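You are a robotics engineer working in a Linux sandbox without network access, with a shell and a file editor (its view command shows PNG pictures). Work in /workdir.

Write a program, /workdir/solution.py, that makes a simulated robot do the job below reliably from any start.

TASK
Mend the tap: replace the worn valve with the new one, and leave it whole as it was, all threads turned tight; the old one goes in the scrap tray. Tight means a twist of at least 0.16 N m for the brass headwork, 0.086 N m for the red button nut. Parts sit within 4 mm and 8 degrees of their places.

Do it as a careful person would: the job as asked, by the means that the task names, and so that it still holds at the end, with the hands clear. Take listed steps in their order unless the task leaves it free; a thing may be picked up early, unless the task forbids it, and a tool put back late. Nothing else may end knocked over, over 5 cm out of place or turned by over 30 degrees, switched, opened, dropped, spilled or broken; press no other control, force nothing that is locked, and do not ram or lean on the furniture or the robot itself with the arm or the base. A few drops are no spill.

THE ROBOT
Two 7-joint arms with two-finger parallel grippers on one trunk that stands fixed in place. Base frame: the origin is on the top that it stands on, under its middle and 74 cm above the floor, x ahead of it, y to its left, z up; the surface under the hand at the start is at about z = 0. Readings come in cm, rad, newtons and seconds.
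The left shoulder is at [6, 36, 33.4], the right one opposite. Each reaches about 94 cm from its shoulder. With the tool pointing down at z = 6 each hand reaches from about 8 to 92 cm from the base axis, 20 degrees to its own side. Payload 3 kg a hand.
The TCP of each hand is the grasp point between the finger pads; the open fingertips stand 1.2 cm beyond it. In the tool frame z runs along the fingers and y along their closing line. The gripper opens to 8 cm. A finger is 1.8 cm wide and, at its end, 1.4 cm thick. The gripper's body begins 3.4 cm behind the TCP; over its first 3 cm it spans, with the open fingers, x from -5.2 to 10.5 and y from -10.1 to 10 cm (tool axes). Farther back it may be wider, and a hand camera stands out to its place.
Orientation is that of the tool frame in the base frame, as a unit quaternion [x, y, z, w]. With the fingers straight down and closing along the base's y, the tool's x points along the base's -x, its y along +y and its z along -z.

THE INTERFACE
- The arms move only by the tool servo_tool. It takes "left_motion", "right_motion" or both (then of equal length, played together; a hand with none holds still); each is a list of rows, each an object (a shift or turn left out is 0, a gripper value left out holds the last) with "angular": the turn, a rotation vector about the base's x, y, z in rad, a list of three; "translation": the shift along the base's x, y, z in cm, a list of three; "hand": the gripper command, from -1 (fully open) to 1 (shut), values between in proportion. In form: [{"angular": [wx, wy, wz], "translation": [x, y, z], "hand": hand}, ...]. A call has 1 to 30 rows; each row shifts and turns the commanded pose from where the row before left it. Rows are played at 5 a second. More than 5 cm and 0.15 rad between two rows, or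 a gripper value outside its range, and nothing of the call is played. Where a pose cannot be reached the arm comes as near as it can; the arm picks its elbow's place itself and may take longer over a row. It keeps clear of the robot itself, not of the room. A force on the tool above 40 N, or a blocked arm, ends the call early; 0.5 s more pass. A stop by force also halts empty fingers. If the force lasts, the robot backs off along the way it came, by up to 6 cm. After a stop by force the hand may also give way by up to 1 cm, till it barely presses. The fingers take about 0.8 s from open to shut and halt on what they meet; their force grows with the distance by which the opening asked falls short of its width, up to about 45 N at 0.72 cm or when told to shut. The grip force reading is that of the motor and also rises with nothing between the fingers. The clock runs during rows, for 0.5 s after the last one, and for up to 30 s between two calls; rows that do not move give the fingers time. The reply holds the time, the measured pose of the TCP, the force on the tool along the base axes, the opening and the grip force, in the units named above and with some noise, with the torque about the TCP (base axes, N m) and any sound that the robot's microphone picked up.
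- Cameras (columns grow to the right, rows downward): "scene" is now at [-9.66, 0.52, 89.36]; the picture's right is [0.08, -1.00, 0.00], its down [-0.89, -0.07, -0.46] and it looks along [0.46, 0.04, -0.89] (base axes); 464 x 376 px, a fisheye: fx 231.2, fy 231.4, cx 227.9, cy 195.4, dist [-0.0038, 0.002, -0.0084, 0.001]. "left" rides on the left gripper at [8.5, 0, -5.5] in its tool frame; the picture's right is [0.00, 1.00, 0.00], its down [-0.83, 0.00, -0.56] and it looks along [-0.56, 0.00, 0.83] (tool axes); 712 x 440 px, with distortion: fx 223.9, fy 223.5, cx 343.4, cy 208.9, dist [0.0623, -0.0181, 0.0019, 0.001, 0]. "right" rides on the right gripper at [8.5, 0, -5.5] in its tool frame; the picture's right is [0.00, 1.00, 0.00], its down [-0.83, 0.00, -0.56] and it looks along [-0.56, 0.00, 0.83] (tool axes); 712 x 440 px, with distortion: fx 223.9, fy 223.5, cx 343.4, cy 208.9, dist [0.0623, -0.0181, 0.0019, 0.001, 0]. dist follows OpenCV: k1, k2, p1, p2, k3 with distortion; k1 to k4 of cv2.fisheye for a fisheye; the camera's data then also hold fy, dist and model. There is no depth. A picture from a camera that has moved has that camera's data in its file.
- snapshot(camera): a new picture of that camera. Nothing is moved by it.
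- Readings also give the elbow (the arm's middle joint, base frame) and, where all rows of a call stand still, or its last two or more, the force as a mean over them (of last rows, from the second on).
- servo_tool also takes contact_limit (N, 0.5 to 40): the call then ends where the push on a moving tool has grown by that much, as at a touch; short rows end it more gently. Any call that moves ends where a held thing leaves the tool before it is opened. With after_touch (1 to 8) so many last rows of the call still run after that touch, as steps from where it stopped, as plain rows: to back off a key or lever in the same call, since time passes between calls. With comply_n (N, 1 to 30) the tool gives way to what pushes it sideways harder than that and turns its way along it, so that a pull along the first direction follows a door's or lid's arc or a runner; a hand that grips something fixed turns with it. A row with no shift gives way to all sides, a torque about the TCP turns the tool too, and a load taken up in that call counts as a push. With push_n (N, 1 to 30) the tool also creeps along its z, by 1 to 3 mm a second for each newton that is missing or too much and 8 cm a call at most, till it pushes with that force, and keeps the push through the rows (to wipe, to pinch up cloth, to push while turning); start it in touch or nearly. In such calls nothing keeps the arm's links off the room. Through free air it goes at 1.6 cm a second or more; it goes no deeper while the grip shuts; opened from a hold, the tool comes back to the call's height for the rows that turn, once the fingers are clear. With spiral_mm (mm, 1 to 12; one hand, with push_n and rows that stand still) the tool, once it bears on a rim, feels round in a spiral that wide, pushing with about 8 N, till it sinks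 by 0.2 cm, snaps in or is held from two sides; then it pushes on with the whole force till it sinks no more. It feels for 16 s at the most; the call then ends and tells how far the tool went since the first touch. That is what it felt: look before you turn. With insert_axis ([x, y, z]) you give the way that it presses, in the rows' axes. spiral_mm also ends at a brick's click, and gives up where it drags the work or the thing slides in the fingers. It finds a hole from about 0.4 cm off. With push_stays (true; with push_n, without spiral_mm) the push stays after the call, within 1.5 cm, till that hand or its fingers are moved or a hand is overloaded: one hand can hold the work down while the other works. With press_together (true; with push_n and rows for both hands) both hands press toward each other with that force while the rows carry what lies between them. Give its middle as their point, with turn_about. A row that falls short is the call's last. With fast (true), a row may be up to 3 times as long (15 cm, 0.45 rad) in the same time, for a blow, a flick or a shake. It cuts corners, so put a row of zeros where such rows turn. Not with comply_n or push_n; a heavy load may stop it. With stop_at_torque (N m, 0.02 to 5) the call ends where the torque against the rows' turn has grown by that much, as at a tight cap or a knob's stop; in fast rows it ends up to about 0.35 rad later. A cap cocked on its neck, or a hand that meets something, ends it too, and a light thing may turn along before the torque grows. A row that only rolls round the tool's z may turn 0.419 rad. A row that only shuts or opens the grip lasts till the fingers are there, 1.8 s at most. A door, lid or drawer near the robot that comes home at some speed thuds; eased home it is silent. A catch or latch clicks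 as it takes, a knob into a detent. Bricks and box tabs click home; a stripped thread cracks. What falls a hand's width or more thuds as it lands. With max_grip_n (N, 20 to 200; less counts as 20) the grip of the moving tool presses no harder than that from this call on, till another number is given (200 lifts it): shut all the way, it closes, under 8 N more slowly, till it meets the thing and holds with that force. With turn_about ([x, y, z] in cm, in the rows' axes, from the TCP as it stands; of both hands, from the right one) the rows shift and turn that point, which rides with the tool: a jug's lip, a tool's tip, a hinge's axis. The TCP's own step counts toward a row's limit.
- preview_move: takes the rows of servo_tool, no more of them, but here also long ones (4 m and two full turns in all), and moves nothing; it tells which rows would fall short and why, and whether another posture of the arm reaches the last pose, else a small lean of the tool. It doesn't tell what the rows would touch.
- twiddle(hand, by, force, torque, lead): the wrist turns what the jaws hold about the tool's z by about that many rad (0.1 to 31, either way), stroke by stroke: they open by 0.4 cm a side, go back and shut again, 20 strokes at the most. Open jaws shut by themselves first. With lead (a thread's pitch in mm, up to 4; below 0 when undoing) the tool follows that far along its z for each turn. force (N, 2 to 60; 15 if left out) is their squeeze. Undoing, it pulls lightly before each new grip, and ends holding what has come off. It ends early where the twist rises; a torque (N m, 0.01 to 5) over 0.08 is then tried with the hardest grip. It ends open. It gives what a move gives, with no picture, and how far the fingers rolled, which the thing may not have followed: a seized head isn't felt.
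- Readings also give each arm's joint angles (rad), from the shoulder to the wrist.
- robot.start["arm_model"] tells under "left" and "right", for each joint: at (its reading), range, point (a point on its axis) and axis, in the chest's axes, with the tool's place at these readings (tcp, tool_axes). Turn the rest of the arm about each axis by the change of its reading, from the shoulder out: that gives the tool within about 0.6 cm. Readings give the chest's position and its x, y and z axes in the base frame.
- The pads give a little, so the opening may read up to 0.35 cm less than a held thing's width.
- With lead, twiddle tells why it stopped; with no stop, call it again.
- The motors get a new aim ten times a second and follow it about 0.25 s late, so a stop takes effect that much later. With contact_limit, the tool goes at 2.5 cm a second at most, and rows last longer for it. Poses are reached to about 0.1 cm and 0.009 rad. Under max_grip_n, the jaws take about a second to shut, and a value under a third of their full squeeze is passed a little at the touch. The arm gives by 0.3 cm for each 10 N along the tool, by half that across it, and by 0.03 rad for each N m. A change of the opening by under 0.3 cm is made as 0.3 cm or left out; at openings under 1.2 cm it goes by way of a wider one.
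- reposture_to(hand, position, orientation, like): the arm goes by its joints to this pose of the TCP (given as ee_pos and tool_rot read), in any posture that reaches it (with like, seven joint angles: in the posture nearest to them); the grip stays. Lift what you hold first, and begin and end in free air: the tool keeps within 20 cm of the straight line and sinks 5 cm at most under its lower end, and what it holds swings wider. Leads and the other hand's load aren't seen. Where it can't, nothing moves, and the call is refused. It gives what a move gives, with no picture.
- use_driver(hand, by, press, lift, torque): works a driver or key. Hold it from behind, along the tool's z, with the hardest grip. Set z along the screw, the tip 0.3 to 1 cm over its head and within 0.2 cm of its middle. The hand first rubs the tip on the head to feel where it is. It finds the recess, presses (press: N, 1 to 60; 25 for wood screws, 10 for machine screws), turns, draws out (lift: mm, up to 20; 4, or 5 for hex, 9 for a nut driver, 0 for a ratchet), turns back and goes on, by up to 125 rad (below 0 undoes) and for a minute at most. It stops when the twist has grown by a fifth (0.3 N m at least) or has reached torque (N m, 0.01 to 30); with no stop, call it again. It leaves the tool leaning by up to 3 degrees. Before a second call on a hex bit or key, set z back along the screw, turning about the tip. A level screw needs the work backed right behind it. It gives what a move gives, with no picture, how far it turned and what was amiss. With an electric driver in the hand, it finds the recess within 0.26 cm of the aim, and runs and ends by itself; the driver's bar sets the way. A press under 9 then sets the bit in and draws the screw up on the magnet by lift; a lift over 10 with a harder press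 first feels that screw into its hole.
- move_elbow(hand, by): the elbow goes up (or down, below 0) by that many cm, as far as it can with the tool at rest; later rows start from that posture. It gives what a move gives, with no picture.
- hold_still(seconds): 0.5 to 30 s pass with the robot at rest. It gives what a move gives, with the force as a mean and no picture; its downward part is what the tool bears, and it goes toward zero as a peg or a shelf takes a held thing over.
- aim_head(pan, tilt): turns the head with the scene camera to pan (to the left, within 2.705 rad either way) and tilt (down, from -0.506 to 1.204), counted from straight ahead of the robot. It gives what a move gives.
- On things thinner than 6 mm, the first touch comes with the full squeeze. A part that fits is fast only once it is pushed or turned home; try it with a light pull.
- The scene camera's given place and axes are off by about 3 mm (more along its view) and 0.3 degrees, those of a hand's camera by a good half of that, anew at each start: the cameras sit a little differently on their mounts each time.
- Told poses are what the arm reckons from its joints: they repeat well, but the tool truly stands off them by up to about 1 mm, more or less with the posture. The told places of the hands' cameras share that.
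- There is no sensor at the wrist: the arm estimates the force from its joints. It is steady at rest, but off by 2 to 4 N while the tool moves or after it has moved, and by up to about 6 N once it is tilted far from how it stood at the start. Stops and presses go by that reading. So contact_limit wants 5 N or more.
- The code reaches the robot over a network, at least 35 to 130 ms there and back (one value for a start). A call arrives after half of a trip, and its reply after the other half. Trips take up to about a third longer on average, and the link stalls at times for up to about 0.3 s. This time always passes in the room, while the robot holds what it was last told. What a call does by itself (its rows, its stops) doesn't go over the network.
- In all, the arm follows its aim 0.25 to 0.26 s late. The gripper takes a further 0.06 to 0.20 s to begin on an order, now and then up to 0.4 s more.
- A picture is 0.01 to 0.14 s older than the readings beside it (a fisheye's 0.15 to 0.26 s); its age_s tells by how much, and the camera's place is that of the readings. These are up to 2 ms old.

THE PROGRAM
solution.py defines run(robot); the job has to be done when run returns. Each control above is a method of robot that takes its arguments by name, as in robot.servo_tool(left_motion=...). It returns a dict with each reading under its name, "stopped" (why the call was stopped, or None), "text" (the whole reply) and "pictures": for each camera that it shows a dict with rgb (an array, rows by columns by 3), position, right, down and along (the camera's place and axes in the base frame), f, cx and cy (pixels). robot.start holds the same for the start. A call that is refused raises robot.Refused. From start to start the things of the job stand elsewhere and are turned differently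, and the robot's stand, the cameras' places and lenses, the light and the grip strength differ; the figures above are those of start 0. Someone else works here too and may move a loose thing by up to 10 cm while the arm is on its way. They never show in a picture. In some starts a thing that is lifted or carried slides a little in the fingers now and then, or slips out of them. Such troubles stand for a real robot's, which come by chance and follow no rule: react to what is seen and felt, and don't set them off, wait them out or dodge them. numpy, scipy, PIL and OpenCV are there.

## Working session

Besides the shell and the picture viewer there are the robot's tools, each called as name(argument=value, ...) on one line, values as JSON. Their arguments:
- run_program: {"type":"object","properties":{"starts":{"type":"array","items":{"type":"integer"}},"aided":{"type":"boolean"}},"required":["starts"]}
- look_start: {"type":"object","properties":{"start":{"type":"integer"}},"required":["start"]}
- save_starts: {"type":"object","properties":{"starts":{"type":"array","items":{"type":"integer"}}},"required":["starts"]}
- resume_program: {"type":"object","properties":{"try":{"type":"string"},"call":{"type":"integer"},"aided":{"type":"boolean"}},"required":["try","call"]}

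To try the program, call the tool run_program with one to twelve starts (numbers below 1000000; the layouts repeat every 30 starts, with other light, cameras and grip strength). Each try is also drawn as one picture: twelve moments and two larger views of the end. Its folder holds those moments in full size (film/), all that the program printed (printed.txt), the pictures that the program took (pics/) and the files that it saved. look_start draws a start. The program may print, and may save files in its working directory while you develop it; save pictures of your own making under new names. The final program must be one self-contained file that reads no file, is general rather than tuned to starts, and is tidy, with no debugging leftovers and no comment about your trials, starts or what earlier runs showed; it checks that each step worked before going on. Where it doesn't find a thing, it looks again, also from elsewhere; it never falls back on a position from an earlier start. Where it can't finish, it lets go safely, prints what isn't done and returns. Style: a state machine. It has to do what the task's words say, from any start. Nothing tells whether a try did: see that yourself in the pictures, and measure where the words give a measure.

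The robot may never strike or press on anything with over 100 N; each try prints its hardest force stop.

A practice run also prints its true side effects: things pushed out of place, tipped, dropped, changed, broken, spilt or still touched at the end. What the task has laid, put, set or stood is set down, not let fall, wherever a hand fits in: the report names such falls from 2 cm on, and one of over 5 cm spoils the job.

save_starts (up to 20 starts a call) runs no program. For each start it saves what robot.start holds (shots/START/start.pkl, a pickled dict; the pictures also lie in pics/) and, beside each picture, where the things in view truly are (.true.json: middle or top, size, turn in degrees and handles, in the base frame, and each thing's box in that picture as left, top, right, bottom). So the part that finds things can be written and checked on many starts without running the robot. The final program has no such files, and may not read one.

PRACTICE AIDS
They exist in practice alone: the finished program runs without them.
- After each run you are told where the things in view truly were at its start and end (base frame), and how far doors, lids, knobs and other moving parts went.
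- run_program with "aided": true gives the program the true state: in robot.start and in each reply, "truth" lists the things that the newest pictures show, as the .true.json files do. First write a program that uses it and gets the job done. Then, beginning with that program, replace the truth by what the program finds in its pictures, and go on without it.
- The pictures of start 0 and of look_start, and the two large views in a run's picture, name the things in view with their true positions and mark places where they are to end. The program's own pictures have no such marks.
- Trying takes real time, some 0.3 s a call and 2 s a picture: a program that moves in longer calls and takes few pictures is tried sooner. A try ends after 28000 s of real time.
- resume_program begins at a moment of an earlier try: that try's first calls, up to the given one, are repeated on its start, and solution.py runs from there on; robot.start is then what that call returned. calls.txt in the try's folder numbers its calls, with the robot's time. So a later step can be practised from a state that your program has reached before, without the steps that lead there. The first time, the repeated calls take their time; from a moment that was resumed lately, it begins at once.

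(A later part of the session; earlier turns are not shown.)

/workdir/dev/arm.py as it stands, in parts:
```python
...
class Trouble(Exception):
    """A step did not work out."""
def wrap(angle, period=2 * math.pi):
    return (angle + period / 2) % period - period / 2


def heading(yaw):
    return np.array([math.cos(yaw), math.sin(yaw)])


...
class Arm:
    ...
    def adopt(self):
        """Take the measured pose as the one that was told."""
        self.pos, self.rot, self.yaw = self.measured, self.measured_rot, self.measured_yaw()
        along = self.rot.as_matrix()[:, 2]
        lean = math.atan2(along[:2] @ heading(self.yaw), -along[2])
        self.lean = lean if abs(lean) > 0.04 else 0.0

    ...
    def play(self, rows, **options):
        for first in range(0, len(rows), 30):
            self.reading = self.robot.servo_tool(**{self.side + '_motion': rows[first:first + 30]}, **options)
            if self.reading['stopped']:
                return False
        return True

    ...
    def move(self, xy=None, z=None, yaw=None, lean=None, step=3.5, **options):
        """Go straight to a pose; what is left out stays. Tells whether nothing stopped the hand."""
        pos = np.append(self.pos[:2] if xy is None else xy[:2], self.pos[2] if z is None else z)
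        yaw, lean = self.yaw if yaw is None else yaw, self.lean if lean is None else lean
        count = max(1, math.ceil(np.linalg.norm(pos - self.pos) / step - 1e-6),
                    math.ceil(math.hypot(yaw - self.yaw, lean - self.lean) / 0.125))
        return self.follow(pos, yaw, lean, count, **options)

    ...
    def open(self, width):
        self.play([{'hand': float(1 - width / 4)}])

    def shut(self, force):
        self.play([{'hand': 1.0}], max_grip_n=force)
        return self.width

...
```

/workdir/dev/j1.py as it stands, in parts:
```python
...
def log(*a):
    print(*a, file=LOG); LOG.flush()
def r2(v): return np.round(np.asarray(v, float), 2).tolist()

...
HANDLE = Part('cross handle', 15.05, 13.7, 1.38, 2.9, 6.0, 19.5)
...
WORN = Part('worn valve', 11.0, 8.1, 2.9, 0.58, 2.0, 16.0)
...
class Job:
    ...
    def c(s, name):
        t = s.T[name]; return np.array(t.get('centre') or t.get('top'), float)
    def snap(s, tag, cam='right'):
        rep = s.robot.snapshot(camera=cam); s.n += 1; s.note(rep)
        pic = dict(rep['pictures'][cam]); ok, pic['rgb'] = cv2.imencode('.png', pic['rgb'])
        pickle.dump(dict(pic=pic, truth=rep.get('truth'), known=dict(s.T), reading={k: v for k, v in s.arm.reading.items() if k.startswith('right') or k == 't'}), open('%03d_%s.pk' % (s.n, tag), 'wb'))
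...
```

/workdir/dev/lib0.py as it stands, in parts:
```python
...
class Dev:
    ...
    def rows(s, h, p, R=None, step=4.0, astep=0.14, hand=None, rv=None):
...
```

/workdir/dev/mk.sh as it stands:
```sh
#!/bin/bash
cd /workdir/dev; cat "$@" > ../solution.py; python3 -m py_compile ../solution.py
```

run_program(starts=[1,3,7,10,17,23], aided=true)

```text
start 1: the program ran to its end; ended at 605 s after 431 calls; force stops 0; side effects: none; picture: runs/022_start1/film.png
truly, at the start (base frame, cm): pillar tap middle [20.0, 13.1, 4.8], turned -103.0 degrees; bell cover middle [21.5, 12.8, 11.0], turned -103.0 degrees; cross handle middle [21.5, 12.8, 14.4], turned -103.0 degrees; scrap top [24.5, -15.2, 0.4], turned -86.0 degrees; tap leaflet middle [42.0, 52.0, 13.3], turned -90.0 degrees; orange t-shirt middle [54.3, 13.9, 3.6], its own corners (two of the hem, then the upper outer ends) [[46.4, 13.5, 0.5], [53.6, 14.3, 0.5], [59.2, 4.1, 0.5], [48.8, 21.6, 0.5]], the middle of its top edge [62.7, 11.6, 0.9], 21% lying open; white washing tub middle [54.0, 13.0, 4.5], turned -90.0 degrees; spares board middle [22.0, 37.0, 0.5], turned -90.0 degrees; scrap tray middle [24.5, -15.2, 1.3], turned -86.0 degrees
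truly, at the end (base frame, cm): pillar tap middle [20.0, 13.1, 4.8], turned -103.0 degrees; bell cover middle [21.5, 12.7, 11.2], turned 158.0 degrees; cross handle middle [21.5, 12.7, 14.7], turned 165.0 degrees; red button nut middle [21.5, 12.8, 16.0], turned -35.0 degrees; scrap top [24.5, -15.2, 0.4], turned -86.0 degrees; spares board middle [22.0, 37.0, 0.5], turned -90.0 degrees; tap leaflet middle [42.0, 52.0, 13.3], turned -90.0 degrees; orange t-shirt middle [54.3, 13.9, 3.6], its own corners (two of the hem, then the upper outer ends) [[46.4, 13.5, 0.5], [53.6, 14.3, 0.5], [59.2, 4.1, 0.5], [48.8, 21.6, 0.5]], the middle of its top edge [62.7, 11.6, 0.9], 21% lying open; white washing tub middle [54.0, 13.0, 4.5], turned -90.0 degrees

start 3: the program ran to its end; ended at 517 s after 366 calls; force stops 0; side effects: none; picture: runs/022_start3/film.png
truly, at the start (base frame, cm): pillar tap middle [25.1, 14.5, 4.8], turned -17.0 degrees; new valve middle [27.7, 30.8, 1.7], turned 120.0 degrees; bell cover middle [25.5, 15.9, 11.0], turned -17.0 degrees; black spindle collar middle [25.5, 15.9, 13.1], turned -17.0 degrees; cross handle middle [25.5, 15.9, 14.4], turned -17.0 degrees; red button nut middle [25.5, 15.9, 15.6], turned -17.0 degrees; scrap top [34.6, -17.1, 0.4], turned -98.0 degrees; tap leaflet middle [53.5, 50.9, 13.3], turned -90.0 degrees; orange t-shirt middle [64.3, 13.9, 3.6], its own corners (two of the hem, then the upper outer ends) [[56.4, 13.5, 0.5], [63.6, 14.3, 0.5], [69.2, 4.1, 0.5], [58.8, 21.6, 0.5]], the middle of its top edge [72.7, 11.6, 0.9], 21% lying open; spares board middle [32.0, 37.0, 0.5], turned -90.0 degrees; white washing tub middle [64.0, 13.0, 4.5], turned -90.0 degrees
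truly, at the end (base frame, cm): pillar tap middle [25.1, 14.5, 4.8], turned -17.0 degrees; new valve middle [25.5, 15.9, 9.8], turned 137.0 degrees; bell cover middle [25.5, 15.9, 11.0], turned -18.0 degrees; black spindle collar middle [25.6, 15.9, 13.1], turned -20.0 degrees; cross handle middle [25.6, 15.9, 14.5], turned -69.0 degrees; brass headwork middle [25.5, 15.9, 12.4], turned 111.0 degrees; red button nut middle [63.4, -11.5, 0.6], turned 30.0 degrees; worn valve middle [36.2, -16.0, 2.1], turned -30.0 degrees; scrap top [34.6, -17.1, 0.4], turned -98.0 degrees; scrap tray middle [34.6, -17.1, 1.3], turned -98.0 degrees; tap leaflet middle [53.5, 50.9, 13.3], turned -90.0 degrees
TROUBLE dropped

start 7: the program ran to its end; ended at 170 s after 123 calls; force stops 0; side effects: none; picture: runs/022_start7/film.png
truly, at the start (base frame, cm): pillar tap middle [21.9, 17.0, 4.8], turned -138.0 degrees; new valve middle [22.4, 36.5, 2.6], turned -86.0 degrees; bell cover middle [22.9, 15.9, 11.0], turned -138.0 degrees; cross handle middle [22.9, 15.9, 14.4], turned -138.0 degrees; scrap top [24.3, -15.3, 0.4], turned -73.0 degrees; tap leaflet middle [42.1, 54.0, 13.3], turned -90.0 degrees; orange t-shirt middle [54.3, 13.9, 3.6], its own corners (two of the hem, then the upper outer ends) [[46.4, 13.5, 0.5], [53.6, 14.3, 0.5], [59.2, 4.1, 0.5], [48.8, 21.6, 0.5]], the middle of its top edge [62.7, 11.6, 0.9], 21% lying open; white washing tub middle [54.0, 13.0, 4.5], turned -90.0 degrees; spares board middle [22.4, 36.5, 0.5], turned -86.0 degrees
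truly, at the end (base frame, cm): pillar tap middle [21.9, 17.0, 4.8], turned -138.0 degrees; new valve middle [22.4, 36.5, 2.6], turned -86.0 degrees; bell cover middle [31.7, -1.7, 1.5], turned -149.0 degrees; black spindle collar middle [46.0, -15.0, 0.6], turned -138.0 degrees; cross handle middle [36.1, -21.9, 0.7], turned -139.0 degrees; brass headwork middle [22.9, 15.9, 12.3], turned -138.0 degrees; red button nut middle [54.1, -14.9, 0.6], turned -89.0 degrees; scrap top [24.3, -15.3, 0.4], turned -73.0 degrees; scrap tray middle [24.3, -15.3, 1.3], turned -73.0 degrees; white washing tub middle [54.0, 13.0, 4.5], turned -90.0 degrees; orange t-shirt middle [54.3, 13.9, 3.6], its own corners (two of the hem, then the upper outer ends) [[46.4, 13.5, 0.5], [53.6, 14.3, 0.5], [59.2, 4.1, 0.5], [48.8, 21.6, 0.5]], the middle of its top edge [62.7, 11.6, 0.9], 21% lying open; tap leaflet middle [42.1, 54.0, 13.3], turned -90.0 degrees
TROUBLE stopped in flight

start 10: the program ran to its end; ended at 572 s after 410 calls; force stops 0; side effects: none; picture: runs/022_start10/film.png
truly, at the start (base frame, cm): pillar tap middle [32.5, 6.6, 4.8], turned -110.0 degrees; new valve middle [32.0, 32.0, 2.6], turned -90.0 degrees; bell cover middle [33.9, 6.1, 11.0], turned -110.0 degrees; black spindle collar middle [33.9, 6.1, 13.1], turned -110.0 degrees; cross handle middle [33.9, 6.1, 14.4], turned -110.0 degrees; red button nut middle [33.9, 6.1, 15.6], turned -110.0 degrees; scrap top [35.6, -20.7, 0.4], turned -81.0 degrees; tap leaflet middle [53.8, 47.0, 13.3], turned -90.0 degrees; orange t-shirt middle [64.3, 8.9, 3.6], its own corners (two of the hem, then the upper outer ends) [[56.4, 8.5, 0.5], [63.6, 9.3, 0.5], [69.2, -0.9, 0.5],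 [58.8, 16.6, 0.5]], the middle of its top edge [72.7, 6.6, 0.9], 21% lying open; white washing tub middle [64.0, 8.0, 4.5], turned -90.0 degrees; spares board middle [32.0, 32.0, 0.5], turned -90.0 degrees; scrap tray middle [35.6, -20.7, 1.3], turned -81.0 degrees
truly, at the end (base frame, cm): pillar tap middle [32.5, 6.6, 4.8], turned -110.0 degrees; bell cover middle [33.9, 6.0, 11.0], turned -116.0 degrees; cross handle middle [33.9, 6.0, 14.4], turned -117.0 degrees; red button nut middle [33.9, 6.0, 15.6], turned 35.0 degrees; scrap top [35.6, -20.6, 0.4], turned -81.0 degrees; spares board middle [32.0, 32.0, 0.5], turned -90.0 degrees; tap leaflet middle [53.8, 47.0, 13.3], turned -90.0 degrees; orange t-shirt middle [64.3, 8.9, 3.6], its own corners (two of the hem, then the upper outer ends) [[56.4, 8.5, 0.5], [63.6, 9.3, 0.5], [69.2, -0.9, 0.5], [58.8, 16.6, 0.5]], the middle of its top edge [72.7, 6.6, 0.9], 21% lying open; white washing tub middle [64.0, 8.0, 4.5], turned -90.0 degrees; scrap tray middle [35.6, -20.6, 1.3], turned -81.0 degrees

start 17: the program ran to its end; ended at 101 s after 61 calls; force stops 0; side effects: none; picture: runs/022_start17/film.png
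truly, at the start (base frame, cm): pillar tap middle [31.6, 15.3, 4.8], turned -87.0 degrees; new valve middle [22.0, 32.0, 2.6], turned -90.0 degrees; bell cover middle [33.1, 15.3, 11.0], turned -87.0 degrees; black spindle collar middle [33.1, 15.3, 13.1], turned -87.0 degrees; cross handle middle [33.1, 15.3, 14.4], turned -87.0 degrees; red button nut middle [33.1, 15.3, 15.6], turned -87.0 degrees; scrap top [27.0, -22.9, 0.4], turned -92.0 degrees; tap leaflet middle [43.8, 47.9, 13.3], turned -90.0 degrees; orange t-shirt middle [54.3, 8.9, 3.6], its own corners (two of the hem, then the upper outer ends) [[46.4, 8.5, 0.5], [53.6, 9.3, 0.5], [59.2, -0.9, 0.5], [48.8, 16.6, 0.5]], the middle of its top edge [62.7, 6.6, 0.9], 21% lying open; white washing tub middle [54.0, 8.0, 4.5], turned -90.0 degrees; spares board middle [22.0, 32.0, 0.5], turned -90.0 degrees
truly, at the end (base frame, cm): pillar tap middle [31.6, 15.3, 4.8], turned -87.0 degrees; new valve middle [22.0, 32.0, 2.6], turned -90.0 degrees; bell cover middle [33.1, 15.3, 11.0], turned -87.0 degrees; black spindle collar middle [33.1, 15.3, 13.1], turned -87.0 degrees; cross handle middle [33.1, 15.3, 14.4], turned -87.0 degrees; red button nut middle [52.9, -15.0, 0.6], turned -2.0 degrees; scrap top [27.0, -22.9, 0.4], turned -92.0 degrees; white washing tub middle [54.0, 8.0, 4.5], turned -90.0 degrees; orange t-shirt middle [54.3, 8.9, 3.6], its own corners (two of the hem, then the upper outer ends) [[46.4, 8.5, 0.5], [53.6, 9.3, 0.5], [59.2, -0.9, 0.5], [48.8, 16.6, 0.5]], the middle of its top edge [62.7, 6.6, 0.9], 21% lying open; scrap tray middle [27.0, -22.9, 1.3], turned -92.0 degrees; tap leaflet middle [43.8, 47.9, 13.3], turned -90.0 degrees
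TROUBLE stopped in flight

start 23: the program ran to its end; ended at 583 s after 438 calls; force stops 0; side effects: none; picture: runs/022_start23/film.png
truly, at the start (base frame, cm): pillar tap middle [19.3, -6.5, 4.8], turned -71.0 degrees; bell cover middle [20.7, -6.0, 11.0], turned -71.0 degrees; black spindle collar middle [20.7, -6.0, 13.1], turned -71.0 degrees; cross handle middle [20.7, -6.0, 14.4], turned -71.0 degrees; red button nut middle [20.7, -6.0, 15.6], turned -71.0 degrees; scrap top [21.8, -27.6, 0.4], turned -86.0 degrees; orange t-shirt middle [49.3, 3.9, 3.6], its own corners (two of the hem, then the upper outer ends) [[41.4, 3.5, 0.5], [48.6, 4.3, 0.5], [54.2, -5.9, 0.5], [43.8, 11.6, 0.5]], the middle of its top edge [57.7, 1.6, 0.9], 21% lying open; white washing tub middle [49.0, 3.0, 4.5], turned -90.0 degrees; scrap tray middle [21.8, -27.6, 1.3], turned -86.0 degrees
truly, at the end (base frame, cm): pillar tap middle [19.3, -6.5, 4.8], turned -71.0 degrees; bell cover middle [20.8, -6.0, 11.0], turned -81.0 degrees; cross handle middle [20.7, -6.0, 14.4], turned -43.0 degrees; red button nut middle [20.7, -6.0, 15.6], turned 59.0 degrees; scrap top [21.8, -27.6, 0.4], turned -86.0 degrees; tap leaflet middle [38.3, 41.2, 13.3], turned -94.0 degrees; orange t-shirt middle [49.3, 3.9, 3.6], its own corners (two of the hem, then the upper outer ends) [[41.4, 3.5, 0.5], [48.6, 4.3, 0.5], [54.2, -5.9, 0.5], [43.8, 11.6, 0.5]], the middle of its top edge [57.7, 1.6, 0.9], 21% lying open; white washing tub middle [49.0, 3.0, 4.5], turned -90.0 degrees; scrap tray middle [21.8, -27.6, 1.3], turned -86.0 degrees; spares board middle [17.5, 25.8, 0.5], turned -91.0 degrees
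```

```bash
cd /workdir; for d in runs/022_*; do echo == $d; grep -E "MOVED|SLID|DROP|TROUBLE|STOPPED|LIES|spiral |not seen|TIGHT|pose|still on|first grip| end " $d/log.txt | cut -c1-210; done
```

```text
== runs/022_start1
  26.1 first grip [21.49, 12.78, 16.57] err [-0.01, -0.02, 0.07] yaw -0.58 F [-0.6, -0.7, 1.0] Tz 0.09 w 1.77 gf 42.8 
 202.8 first grip [21.49, 12.79, 12.44] err [0.01, 0.0, -0.02] yaw -0.59 F [1.3, -0.4, 0.3] Tz 0.12 w 1.77 gf 43.4 
tray pose 0.8438556567664129 0
valve pose [22.0, 37.0, 2.6] 0 -0.65
   TIGHT brass headwork contact yaw 155.0 0.65:-0.05/1 0.50:-0.03/1 0.35:0.01/0 0.20:0.00/3 0.05:0.07/2 -0.10:0.09/0 -0.25:0.04/-3 -0.40:0.24/-3 -0.55:0.13/1 -0.70:0.06/0
 490.7 spiral [21.48, 12.75, 15.66] err [0.0, 0.0, 0.0] yaw 2.18 F [1.8, 1.3, 0.9] Tz 0.0 w 2.92 gf 19.7 stopped in row 3 (right hand): it sank and bears again, or is held from two sides; the commanded pos
['t: 490.7', 'the right tool went since the first touch: [0.0, -0.06, 0.01]', 'stopped in row 3 (right hand): it sank and bears again, or is held from two sides; the commanded pose is now the measured one']
   TIGHT red button nut contact yaw -4.0 0.65:0.12/3 0.50:0.16/5 0.35:0.14/8 0.20:0.15/-2 0.05:0.02/3 -0.10:0.09/0 -0.25:0.08/4 -0.40:0.19/3 -0.55:0.05/0 -0.70:0.06/2
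 604.8 end [22.03, 17.67, 32.01] err [0.17, -0.09, 0.01] yaw 1.50 F [0.9, -0.7, -0.7] Tz 0.1 w 7.96 gf 0.0 
== runs/022_start10
  27.5 first grip [33.83, 6.08, 16.5] err [-0.07, -0.02, -0.0] yaw -0.86 F [-1.3, -2.3, 1.1] Tz 0.09 w 1.77 gf 43.1 
 195.1 first grip [33.87, 6.04, 12.44] err [0.02, -0.04, -0.01] yaw -0.87 F [-1.5, -1.9, -0.4] Tz 0.21 w 1.74 gf 43.6 
tray pose 0.4770696217408972 0
valve pose [32.0, 32.0, 2.6] 0 0
   TIGHT brass headwork contact yaw 154.0 0.65:0.02/5 0.50:0.05/3 0.35:0.18/5 0.20:0.16/8 0.05:0.10/7 -0.10:0.19/9 -0.25:0.20/9 -0.40:0.21/9 -0.55:0.30/13 -0.70:0.29/8
 494.9 engage [33.82, 6.04, 16.84] err [0.0, 0.0, 0.0] yaw 0.18 F [0.3, -1.3, -0.2] Tz 0.17 w 1.77 gf 21.0 stopped in row 10 (right hand): the arm was blocked (arm near the robot's body); the commanded pose 
   TIGHT red button nut contact yaw 2.0 0.65:0.12/0 0.50:0.19/1 0.35:0.12/-1 0.20:0.04/0 0.05:0.12/1 -0.10:0.32/0 -0.25:0.23/2 -0.40:0.24/5 -0.55:0.27/6 -0.70:0.21/3
 572.0 end [34.17, 11.06, 32.07] err [-0.04, 0.02, 0.07] yaw 1.50 F [1.2, 0.6, -0.5] Tz 0.22 w 8.0 gf 0.1 
== runs/022_start17
  25.4 first grip [33.13, 15.31, 16.45] err [0.03, 0.01, -0.05] yaw -0.77 F [1.3, 2.4, 0.2] Tz 0.1 w 1.78 gf 45.8 
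 100.8 FLY STOPPED [54.91, -18.37, 19.48] err [0.0, 0.0, 0.0] yaw 1.50 F [-0.9, 0.3, 0.2] Tz 0.17 w 0.0 gf 35.7 stopped in row 13 (right hand): the held thing left the tool; the commanded pose is now the measur
TROUBLE stopped in flight
== runs/022_start23
  29.0 first grip [20.71, -6.01, 16.56] err [0.01, -0.01, 0.06] yaw -0.74 F [1.5, 1.3, 0.9] Tz 0.27 w 1.78 gf 43.7 
 196.8 first grip [20.68, -5.98, 12.46] err [-0.01, 0.0, -0.04] yaw -0.74 F [0.8, 0.2, 1.5] Tz 0.22 w 1.75 gf 44.0 
tray pose 0.4886424026197262 -0.35
valve pose [17.5, 25.8, 2.6] 0 -0.65
   TIGHT brass headwork contact yaw -139.0 0.65:0.11/4 0.50:0.24/5 0.35:0.16/5 0.20:0.36/6 0.05:0.53/5 -0.10:0.56/14 -0.25:0.51/14 -0.40:0.41/12 -0.55:0.18/5 -0.70:0.15/4
 411.3 spiral [20.68, -6.04, 12.07] err [0.0, 0.0, 0.0] yaw 2.50 F [-0.7, -0.8, 2.7] Tz 0.22 w 3.98 gf 20.8 stopped in row 3 (right hand): it sank and bears again, or is held from two sides; the commanded pos
['t: 411.3', 'the right tool went since the first touch: [-0.01, -0.05, -1.48]', 'stopped in row 3 (right hand): it sank and bears again, or is held from two sides; the commanded pose is now the measured one']
 446.5 spiral [20.72, -6.1, 13.73] err [0.0, 0.0, 0.0] yaw 2.50 F [0.0, 0.5, -0.7] Tz 0.22 w 2.03 gf 21.4 stopped in row 3 (right hand): it sank and bears again, or is held from two sides; the commanded pos
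['t: 446.5', 'the right tool went since the first touch: [-0.05, -0.08, -1.2]', 'stopped in row 3 (right hand): it sank and bears again, or is held from two sides; the commanded pose is now the measured one']
   TIGHT red button nut contact yaw 34.0 0.65:0.30/7 0.50:0.57/5 0.35:0.54/8 0.20:0.31/8 0.05:0.33/3 -0.10:0.27/0 -0.25:0.47/6 -0.40:0.49/12 -0.55:0.41/6 -0.70:0.39/2
 583.0 end [21.06, -1.09, 31.98] err [-0.0, -0.07, -0.02] yaw 1.50 F [0.5, 0.7, 0.5] Tz 0.09 w 7.99 gf 0.0 
== runs/022_start3
  27.4 first grip [25.54, 15.89, 16.56] err [0.04, -0.01, 0.06] yaw -0.64 F [0.4, 0.3, 0.4] Tz -0.13 w 1.75 gf 48.7 
 203.4 first grip [25.54, 15.88, 12.43] err [0.03, -0.01, -0.02] yaw -0.64 F [-2.5, -2.0, -1.5] Tz -0.06 w 1.75 gf 49.1 
tray pose 0.5839573181704796 0
valve pose [27.7, 30.8, 1.7] 0 0
   TIGHT brass headwork contact yaw -115.0 0.65:0.02/6 0.50:-0.11/8 0.35:-0.13/8 0.20:0.01/6 0.05:0.02/9 -0.10:-0.02/4 -0.25:-0.02/4 -0.40:-0.03/2 -0.55:-0.04/5 -0.70:-0.04/6
 507.1 DROPPED [25.47, 15.9, 19.55] err [-0.06, 0.02, 0.05] yaw 3.51 F [-0.3, -0.3, -0.8] Tz -0.15 w 0.0 gf 27.9 
   LIES {'name': 'red button nut', 'centre': [63.4, -11.5, 0.6], 'size': [1.9, 1.9, 1.2], 'yaw': 30.0, 'tilt': 0, 'foot_top_z': [0.0, 1.2], 'seen': 72}
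TROUBLE dropped
== runs/022_start7
  23.7 first grip [22.87, 15.84, 16.54] err [-0.03, -0.06, 0.04] yaw -0.60 F [-0.7, -1.7, 0.7] Tz 0.08 w 1.78 gf 39.6 
 170.1 FLY STOPPED [33.59, -5.43, 20.42] err [0.0, 0.0, 0.0] yaw 1.50 F [-0.6, 0.0, 0.0] Tz -0.12 w 1.0 gf 0.0 stopped in row 8 (right hand): the held thing left the tool; the commanded pose is now the measured
TROUBLE stopped in flight
```

```bash
cd /workdir; f(){ sed -E 's/ err \[[^]]*\]//; s/stopped in row/row/; s/the force on the tool.*/contact/' | cut -c1-170; }; echo == 3; tail -12 runs/022_start3/log.txt | f; grep -E "parked|slots" runs/022_start3/log.txt | f; echo == 7; tail -5 runs/022_start7/log.txt | f; echo == 17; tail -5 runs/022_start17/log.txt | f; for s in 1 3 10 23; do echo == $s; grep -A7 "fit brass" runs/022_start$s/log.txt | grep -v TIGHT | f; done; cat runs/022_*/log.txt | grep creep | python3 -c "
import sys,re,json,numpy as np
E=np.array([json.loads(l[l.index('[['):]) for l in sys.stdin]); print(E.mean(0).round(3),E.std(0).round(3),np.abs(E).max(0))"
```

```text
== 3
   creep fit [[-0.01, 0.02, -0.02], [-0.0, 0.04, -0.02]]
   INHAND over cross handle [-0.01, -0.08, 0.68] relyaw -135 tilt 0 w 2.94 at [25.6, 15.9, 16.6] [5.8, 5.8, 1.3]
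 478.9 fit cross handle [25.49, 15.89, 15.18] yaw 1.15 F [0.6, 1.0, 0.4] Tz -0.03 w 2.94 gf 19.3 row 17 (right hand): contact
   placed [25.6, 15.9, 14.5] -69.0 0
   creep pick [[0.04, 0.0, -0.02], [-0.01, -0.01, -0.02]]
 494.5 grip1 [56.09, -15.12, 1.36] yaw 1.00 F [-0.5, -0.5, 0.2] Tz 0.06 w 0.0 gf 19.5 
 499.4 grip2 [56.1, -15.06, 1.4] yaw 2.57 F [0.0, 0.0, -0.3] Tz 0.07 w 0.0 gf 28.0 
   INHAND up red button nut [4.15, -6.97, 18.98] relyaw -117 tilt 0 w 0.0 at [63.4, -11.5, 0.6] [1.9, 1.9, 1.2]
   INHAND there red button nut [25.62, 39.09, 19.08] relyaw -171 tilt 0 w 0.0 at [63.4, -11.5, 0.6] [1.9, 1.9, 1.2]
 507.1 DROPPED [25.47, 15.9, 19.55] yaw 3.51 F [-0.3, -0.3, -0.8] Tz -0.15 w 0.0 gf 27.9 
   LIES {'name': 'red button nut', 'centre': [63.4, -11.5, 0.6], 'size': [1.9, 1.9, 1.2], 'yaw': 30.0, 'tilt': 0, 'foot_top_z': [0.0, 1.2], 'seen': 72}
TROUBLE dropped
slots [[23.0, -4.0], [39.0, 1.0], [31.0, -4.0], [48.0, -14.0], [56.0, -15.0]]
   parked [56.1, -15.1, 0.6] 34.0 0 aim [56.0, -15.0]
   parked [48.0, -14.0, 0.7] -49.0 0 aim [48.0, -14.0]
   parked [31.0, -4.0, 0.6] -17.0 0 aim [31.0, -4.0]
   parked [39.0, 1.0, 1.5] -17.0 0 aim [39.0, 1.0]
   parked [23.0, -4.0, 3.3] -110.0 0 aim [23.0, -4.0]
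   parked [36.2, -16.0, 2.1] -30.0 0 aim [36.27, -16.0]
== 7
 162.3 palm [22.91, 15.86, 12.15] yaw 1.50 F [-1.3, 0.8, 1.6] Tz 0.04 w 5.4 gf 0.1 row 8 (right hand): contact
 164.7 grip bell cover [22.91, 15.86, 12.15] yaw 1.50 F [-1.2, 0.9, 1.5] Tz 0.05 w 4.0 gf 19.0 
   INHAND up bell cover [-0.05, -0.01, 1.13] relyaw 136 tilt 0 w 4.0 at [22.9, 15.9, 19.3] [4.0, 4.2, 3.0]
 170.1 FLY STOPPED [33.59, -5.43, 20.42] yaw 1.50 F [-0.6, 0.0, 0.0] Tz -0.12 w 1.0 gf 0.0 row 8 (right hand): the held thing left the tool; the commanded pose is now the
TROUBLE stopped in flight
== 17
  93.1 off after 8 [33.09, 15.33, 17.41] yaw 4.43 F [-0.8, -0.3, -0.1] Tz 0.11 w 1.81 gf 21.5 
   touch axis [33.15, 15.3] res [0.0, 0.0, 0.0, -0.0, 0.0, -0.0, -0.0, -0.01, -0.01, 0.01, -0.02, -0.02, 0.01, -0.0, 0.02, 0.03] truth [33.1, 15.3]
   INHAND up red button nut [-0.0, -0.01, 0.91] relyaw -113 tilt 0 w 1.81 at [33.1, 15.3, 18.6] [1.9, 1.9, 1.2]
 100.8 FLY STOPPED [54.91, -18.37, 19.48] yaw 1.50 F [-0.9, 0.3, 0.2] Tz 0.17 w 0.0 gf 35.7 row 13 (right hand): the held thing left the tool; the commanded pose is now t
TROUBLE stopped in flight
== 1
 335.6 fit brass headwork [21.52, 12.74, 13.0] yaw 2.50 F [0.6, -0.5, 0.8] Tz -0.01 w 1.73 gf 20.4 row 19 (right hand): contact
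 338.4 engage [21.45, 12.8, 12.92] yaw -0.59 F [-1.8, -0.2, 3.3] Tz 0.21 w 1.73 gf 20.6 
 339.8 pull [21.45, 12.8, 12.92] yaw -0.59 F [-0.4, 3.5, -5.7] Tz 0.13 w 1.73 gf 20.2 
 374.5 left 1.20 [21.48, 12.89, 12.78] yaw 4.61 F [-1.2, 0.0, 9.9] Tz 0.12 w 1.73 gf 43.3 
   placed [21.5, 12.8, 12.6] 170.0 0
   creep pick [[-0.03, -0.01, -0.22], [0.04, -0.03, -0.08]]
 402.4 grip1 [46.03, -15.04, 2.62] yaw 1.00 F [1.5, 0.1, 1.3] Tz 0.04 w 3.84 gf 21.5 
== 3
 331.6 fit brass headwork [25.53, 15.9, 12.99] yaw 2.50 F [-1.4, 1.4, 0.0] Tz 0.0 w 1.75 gf 18.1 row 19 (right hand): contact
 334.4 engage [25.48, 15.89, 12.85] yaw -0.64 F [-3.7, -2.2, 2.6] Tz 0.06 w 1.75 gf 17.9 
 335.8 pull [25.49, 15.88, 12.87] yaw -0.64 F [-1.4, 2.3, -6.3] Tz 0.03 w 1.75 gf 18.4 
 369.9 left 1.20 [25.56, 15.96, 12.54] yaw 4.57 F [-1.9, 0.5, 1.8] Tz 0.09 w 1.69 gf 48.7 
   placed [25.5, 15.9, 12.4] 111.0 0
   creep pick [[-0.02, 0.0, -0.05], [0.03, 0.01, -0.03]]
 396.5 grip1 [39.01, 1.03, 2.66] yaw 1.00 F [-0.9, -2.1, -0.6] Tz -0.05 w 4.03 gf 18.2 
== 10
 316.6 fit brass headwork [33.89, 6.06, 13.06] yaw 2.50 F [1.6, -0.3, 0.8] Tz 0.16 w 1.74 gf 19.6 row 19 (right hand): contact
 319.5 engage [33.86, 6.07, 12.97] yaw -0.87 F [-1.0, -0.6, 4.0] Tz 0.09 w 1.74 gf 19.7 
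 321.1 pull [33.86, 6.07, 12.97] yaw -0.87 F [-0.5, -0.8, 0.4] Tz 0.13 w 1.74 gf 19.3 row 4 (right hand): contact
 352.2 left 1.20 [33.84, 6.0, 12.56] yaw 4.34 F [1.4, 0.0, -0.4] Tz 0.02 w 1.74 gf 42.8 
   placed [33.9, 6.1, 12.3] 153.0 0
   creep pick [[-0.01, -0.05, 0.01], [0.0, -0.05, 0.06]]
 379.7 grip1 [57.1, -20.15, 2.76] yaw 1.00 F [-0.6, -0.5, 0.0] Tz 0.21 w 3.94 gf 19.4 
== 23
 325.2 fit brass headwork [20.73, -6.04, 13.0] yaw 2.50 F [0.6, 0.1, 1.6] Tz 0.38 w 1.75 gf 19.4 row 19 (right hand): contact
 328.0 engage [20.78, -6.08, 12.93] yaw -0.75 F [1.6, -0.6, 4.9] Tz 0.2 w 1.75 gf 19.5 
 329.4 pull [20.78, -6.08, 12.94] yaw -0.74 F [2.1, -0.1, 0.8] Tz 0.19 w 1.75 gf 19.8 row 4 (right hand): contact
 362.2 left 1.20 [20.72, -5.97, 12.51] yaw 4.47 F [3.6, -0.3, -0.5] Tz 0.23 w 1.73 gf 44.2 
   placed [20.7, -6.0, 12.3] -132.0 0
   creep pick [[-0.07, 0.13, 0.0], [-0.09, 0.01, 0.01]]
 390.5 grip1 [42.94, -25.19, 2.7] yaw 1.00 F [0.0, -0.4, -0.2] Tz 0.22 w 3.94 gf 19.7 
[[ 0.001 -0.001 -0.016]
 [ 0.006 -0.003 -0.001]] [[0.043 0.038 0.051]
 [0.035 0.029 0.035]] [[0.11 0.13 0.22]
 [0.09 0.09 0.08]]
```

```bash
cd /workdir; cat > dev/pk.py <<'E'
import pickle, cv2, numpy as np, glob
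def load(f):
    d = pickle.load(open(f, 'rb')); d['pic']['rgb'] = cv2.imdecode(d['pic']['rgb'], cv2.IMREAD_COLOR)
    d['T'] = {t['name']: t for t in d['truth'] or []}
    return d
def mont(ims, cols, out='/tmp/m.png', labels=None):
    ims = [np.ascontiguousarray(i if i.ndim == 3 else np.dstack([i] * 3)).astype(np.uint8) for i in ims]
    for i, im in enumerate(ims):
        if labels: cv2.putText(im, str(labels[i]), (2, 11), 0, 0.38, (255, 255, 0), 1)
    H = max(i.shape[0] for i in ims); W = max(i.shape[1] for i in ims)
    ims = [np.pad(i, ((0, H - i.shape[0] + 1), (0, W - i.shape[1] + 1), (0, 0))) for i in ims]
    while len(ims) % cols: ims.append(ims[0] * 0)
    cv2.imwrite(out, np.vstack([np.hstack(ims[i:i + cols]) for i in range(0, len(ims), cols)])[..., ::-1])
E
python3 - <<'E'
import sys; sys.path.insert(0,'dev')
from pk import *
fs=sorted(glob.glob('runs/022_start10/*.pk'))
for f in fs[::7]+fs[-2:]:
    r=load(f)['reading']; print(f.split('/')[-1], r['right_ee_pos'], r['right_elbow'], r['right_joint angles'])
print(' '.join(f.split('/')[-1][:-3] for f in fs))
ims=[cv2.resize(load(f)['pic']['rgb'],None,fx=.6,fy=.6,interpolation=cv2.INTER_AREA) for s in (1,10,23) for f in sorted(glob.glob(f'runs/022_start{s}/*survey.pk'))]
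mont(ims,3)
E
grep "blocked" runs/022_start10/log.txt | cut -c100-400
```

```text
001_scene.pk [51.07, -17.26, 42.27] [6.5, -34.89, 66.0] [0.274, -0.23, 0.11, 2.089, 0.026, 1.281, 0.374]
008_tap_axis.pk [33.92, 6.07, 19.49] [13.19, -28.01, 64.18] [0.4, 0.093, 0.583, 2.365, -0.079, 0.7, -0.522]
015_up_handle.pk [33.8, 6.05, 19.58] [13.7, -28.38, 64.2] [0.22, 0.101, 0.764, 2.368, -0.11, 0.7, -0.937]
022_low_collar.pk [46.99, -28.03, 2.19] [25.81, -37.2, 59.4] [-0.159, 0.401, 0.241, 2.594, -0.534, 0.187, -0.911]
029_tap_headwork.pk [34.2, 11.13, 21.04] [17.5, -27.41, 62.72] [0.199, 0.244, 0.846, 2.194, -0.257, 0.801, -0.288]
036_there_valve.pk [37.38, -19.85, 16.03] [3.31, -30.21, 65.39] [-0.147, -0.304, 0.707, 2.855, 0.379, 0.553, -0.265]
043_there_valve.pk [33.83, 6.01, 17.03] [20.61, -31.1, 62.19] [-0.194, 0.332, 1.164, 2.36, -0.485, 0.705, 1.03]
050_tap_head2.pk [30.07, 9.22, 20.95] [20.4, -31.7, 62.37] [-0.279, 0.361, 1.375, 2.307, -0.494, 0.826, -1.007]
057_up_collar.pk [47.09, -28.12, 18.93] [8.09, -27.12, 64.81] [-0.869, -0.288, 1.105, 2.637, 0.414, 0.677, -2.684]
064_over_handle.pk [33.88, 6.03, 17.29] [-3.21, -15.59, 57.21] [-0.775, -0.675, 1.745, 2.313, 0.885, 0.915, -1.504]
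069_over_nut.pk [33.87, 6.07, 17.48] [0.7, -18.31, 60.29] [-0.831, -0.49, 1.822, 2.337, 0.693, 0.799, -3.005]
070_tap_nut2.pk [34.18, 11.07, 20.98] [1.01, -17.31, 59.69] [-0.89, -0.515, 1.866, 2.168, 0.637, 0.916, -0.908]
001_scene 002_survey 003_survey 004_survey 005_tap_whole 006_tap_whole 007_tap_axis 008_tap_axis 009_tap_axis 010_up_nut 011_there_nut 012_low_nut 013_parked_nut 014_tap_handle 015_up_handle 016_there_handle 017_low_handle 018_parked_handle 019_tap_collar 020_up_collar 021_there_collar 022_low_collar 023_parked_collar 024_tap_cover 025_up_cover 026_there_cover 027_low_cover 028_parked_cover 029_tap_headwork 030_up_headwork 031_there_headwork 032_low_headwork 033_parked_headwork 034_tap_worn 035_up_valve 036_there_valve 037_low_valve 038_parked_valve 039_empty 040_board 041_find_valve 042_up_valve 043_there_valve 044_over_valve 045_tap_new 046_find_headwork 047_up_headwork 048_there_headwork 049_over_headwork 050_tap_head2 051_find_cover 052_up_cover 053_there_cover 054_over_cover 055_tap_cover2 056_find_collar 057_up_collar 058_there_collar 059_over_collar 060_tap_collar2 061_find_handle 062_up_handle 063_there_handle 064_over_handle 065_tap_handle2 066_find_nut 067_up_nut 068_there_nut 069_over_nut 070_tap_nut2
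gf 21.0 stopped in row 10 (right hand): the arm was blocked (arm near the robot's body); the commanded pose 
```

View /tmp/m.png

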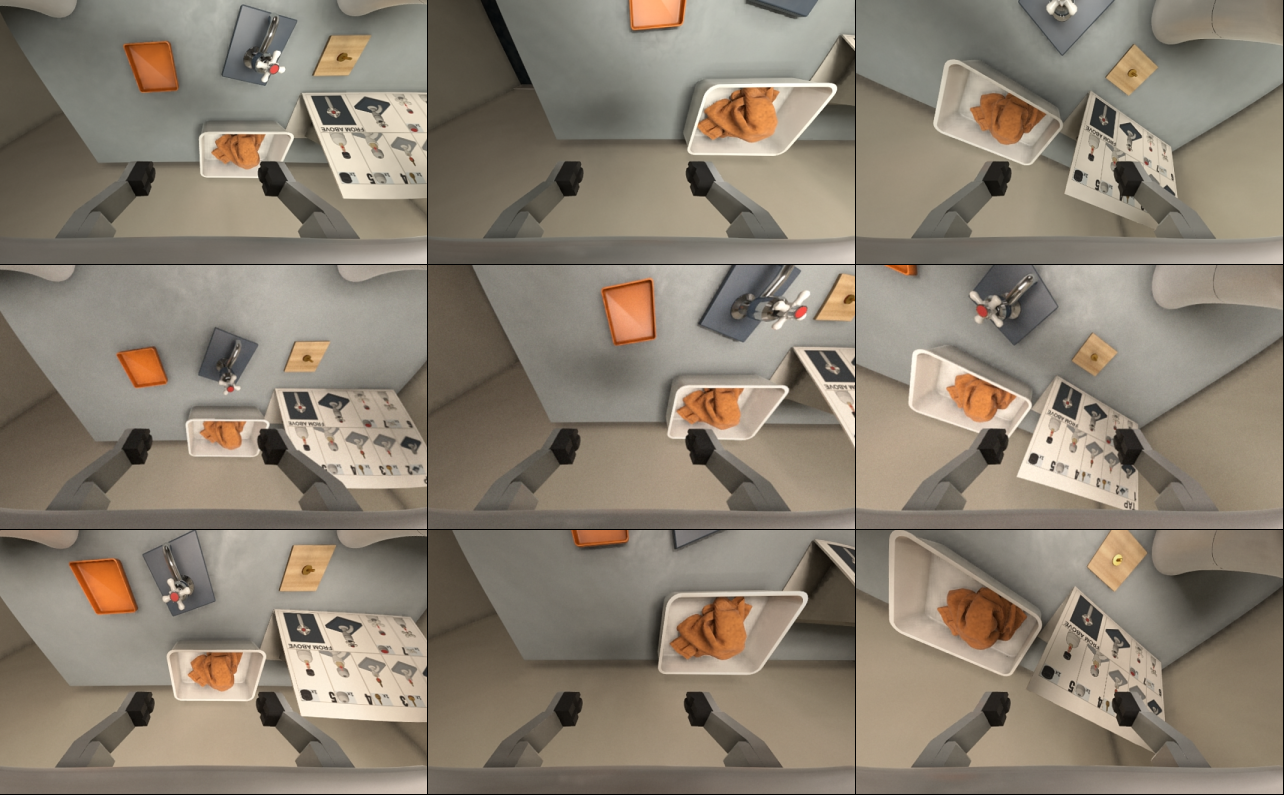

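```bash
cd /workdir; cat >> dev/pk.py <<'E'
def proj(pic, P):
    P = np.asarray(P, float) - pic['position']
    x, y, z = P @ pic['right'], P @ pic['down'], P @ pic['along']
    k = pic['dist']
    x, y = x / z, y / z; r2 = x * x + y * y
    g = 1 + k[0] * r2 + k[1] * r2**2 + k[4] * r2**3
    a = x * g + 2 * k[2] * x * y + k[3] * (r2 + 2 * x * x); b = y * g + k[2] * (r2 + 2 * y * y) + 2 * k[3] * x * y
    return np.stack([pic['cx'] + pic['f'] * a, pic['cy'] + pic['fy'] * b], -1)
FULL = {'nut': 'red button nut', 'handle': 'cross handle', 'collar': 'black spindle collar', 'cover': 'bell cover', 'headwork': 'brass headwork', 'valve': 'new valve', 'worn': 'worn valve'}
def crop(d, P, half=60, sc=1.6):
    u = proj(d['pic'], P)
    M = np.array([[sc, 0, half * sc - u[0] * sc], [0, sc, half * sc - u[1] * sc]])
    return cv2.warpAffine(d['pic']['rgb'], M, (int(2 * half * sc),) * 2, flags=cv2.INTER_CUBIC)
E
python3 - <<'E'
import sys; sys.path.insert(0,'dev')
from pk import *
ims=[]
for r in ('021_start14','022_start1','022_start3','022_start10','022_start23'):
    for p in ('nut','handle','collar','cover','headwork','valve'):
        f=sorted(glob.glob(f'runs/{r}/*find_{p}.pk'))[0]; d=load(f)
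        ims.append(crop(d,d['known'][FULL[p]]['centre'],64 if p in('handle','cover','headwork') else 40,1.6 if p in('handle','cover','headwork') else 2.56))
mont(ims,6)
E
```

```text
(no output)
```

View /tmp/m.png

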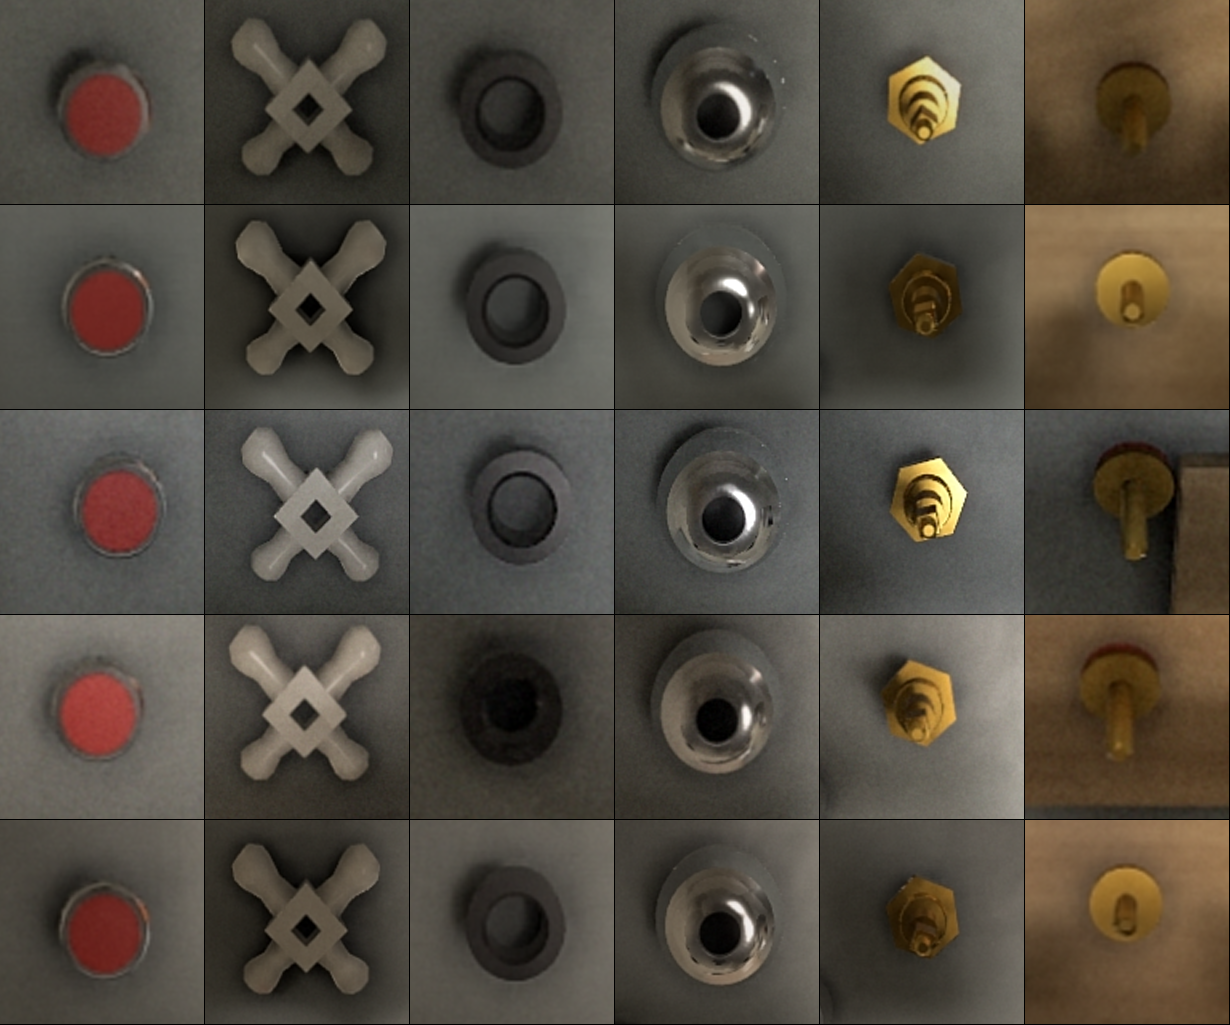

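```bash
cd /workdir/dev; cat > j2.py <<'E'
class Job2(Job):
    def reset(s):
        a = s.arm; q = a.reading['right_joint angles']; t = a.reading['t']
        a.reading = s.robot.move_elbow(hand='right', by=15)
        log('   elbow', q, '->', a.reading['right_joint angles'], 'dt %.1f' % (a.reading['t'] - t), 'err', r2(a.measured - a.pos), a.reading['stopped'])
    def put(s, part, xy, yaw, floor=0.0, lean=0.0):
        a = s.arm
        if part is WORN: xy = np.array([s.c('white washing tub')[0] - 8, s.c('white washing tub')[1] - 38]); lean = 0
        for k in range(3):
            step = (3.5, 2.0)[(k + s.flip) % 2]
            a.move(z=a.pos[2] + 1.5, step=0.5); a.move(z=part.clear, step=3)
            ang = s.rng.uniform(0.8, 2.0); u = heading(ang)
            if not a.move(xy + 12 * u, part.clear, 1.5, 0.0): log('   REAL SLIP')
            else:
                n = int(round(16 / step)); rows = [dict(translation=[round(-u[0] * step, 2), round(-u[1] * step, 2), 0]) for _ in range(n)]
                rows[max(0, int(round(12 / step)) - 2)]['hand'] = -1.0
                a.play(rows); a.adopt()
            s.robot.hold_still(seconds=1.5); a.move(xy + 4 * heading(1.5), 26, 1.5, 0.0, width=8); s.snap('wide_' + part.name.split()[-1])
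            t = s.T[part.name]; log('   LANDED', part.name, 'v', step * 5, 'at', r2(s.c(part.name)[:2] - xy), t['centre'][2], 'tilt', t.get('tilt'), 'fresh' if t['seen'] == s.n else 'UNSEEN')
            p = s.c(part.name)
            if p[2] < 0 or np.linalg.norm(p[:2] - xy) > 12: break
            if t.get('tilt', 0) > 5:
                for y in (1.5, 0.0):
                    a.move(p[:2] + 6 * heading(y), 20, y); a.move(z=12); s.snap('lying_' + part.name.split()[-1]); a.move(z=20)
                log('   LIES', s.T[part.name]); break
            if k < 2:
                y = 1.5 if part is not HANDLE else 1.5 + wrap(math.radians(t['yaw'] + 45) - 1.5, math.pi / 2)
                a.move(p[:2], 12, y, width=part.opening + 0.6); a.move(z=part.on_table); a.shut(22)
        a.move(z=22); s.busy = None; s.reset()
        if part is WORN: raise Trouble('enough')
def run(robot):
    job = Job2(robot); job.rng = np.random.default_rng(int(robot.start['left_ee_pos'][0] * 100)); job.flip = int(job.rng.integers(2))
    try: job.run()
    except Trouble as e: log('TROUBLE', e)
E
./mk.sh arm.py j1.py j2.py
```

```text
(no output)
```

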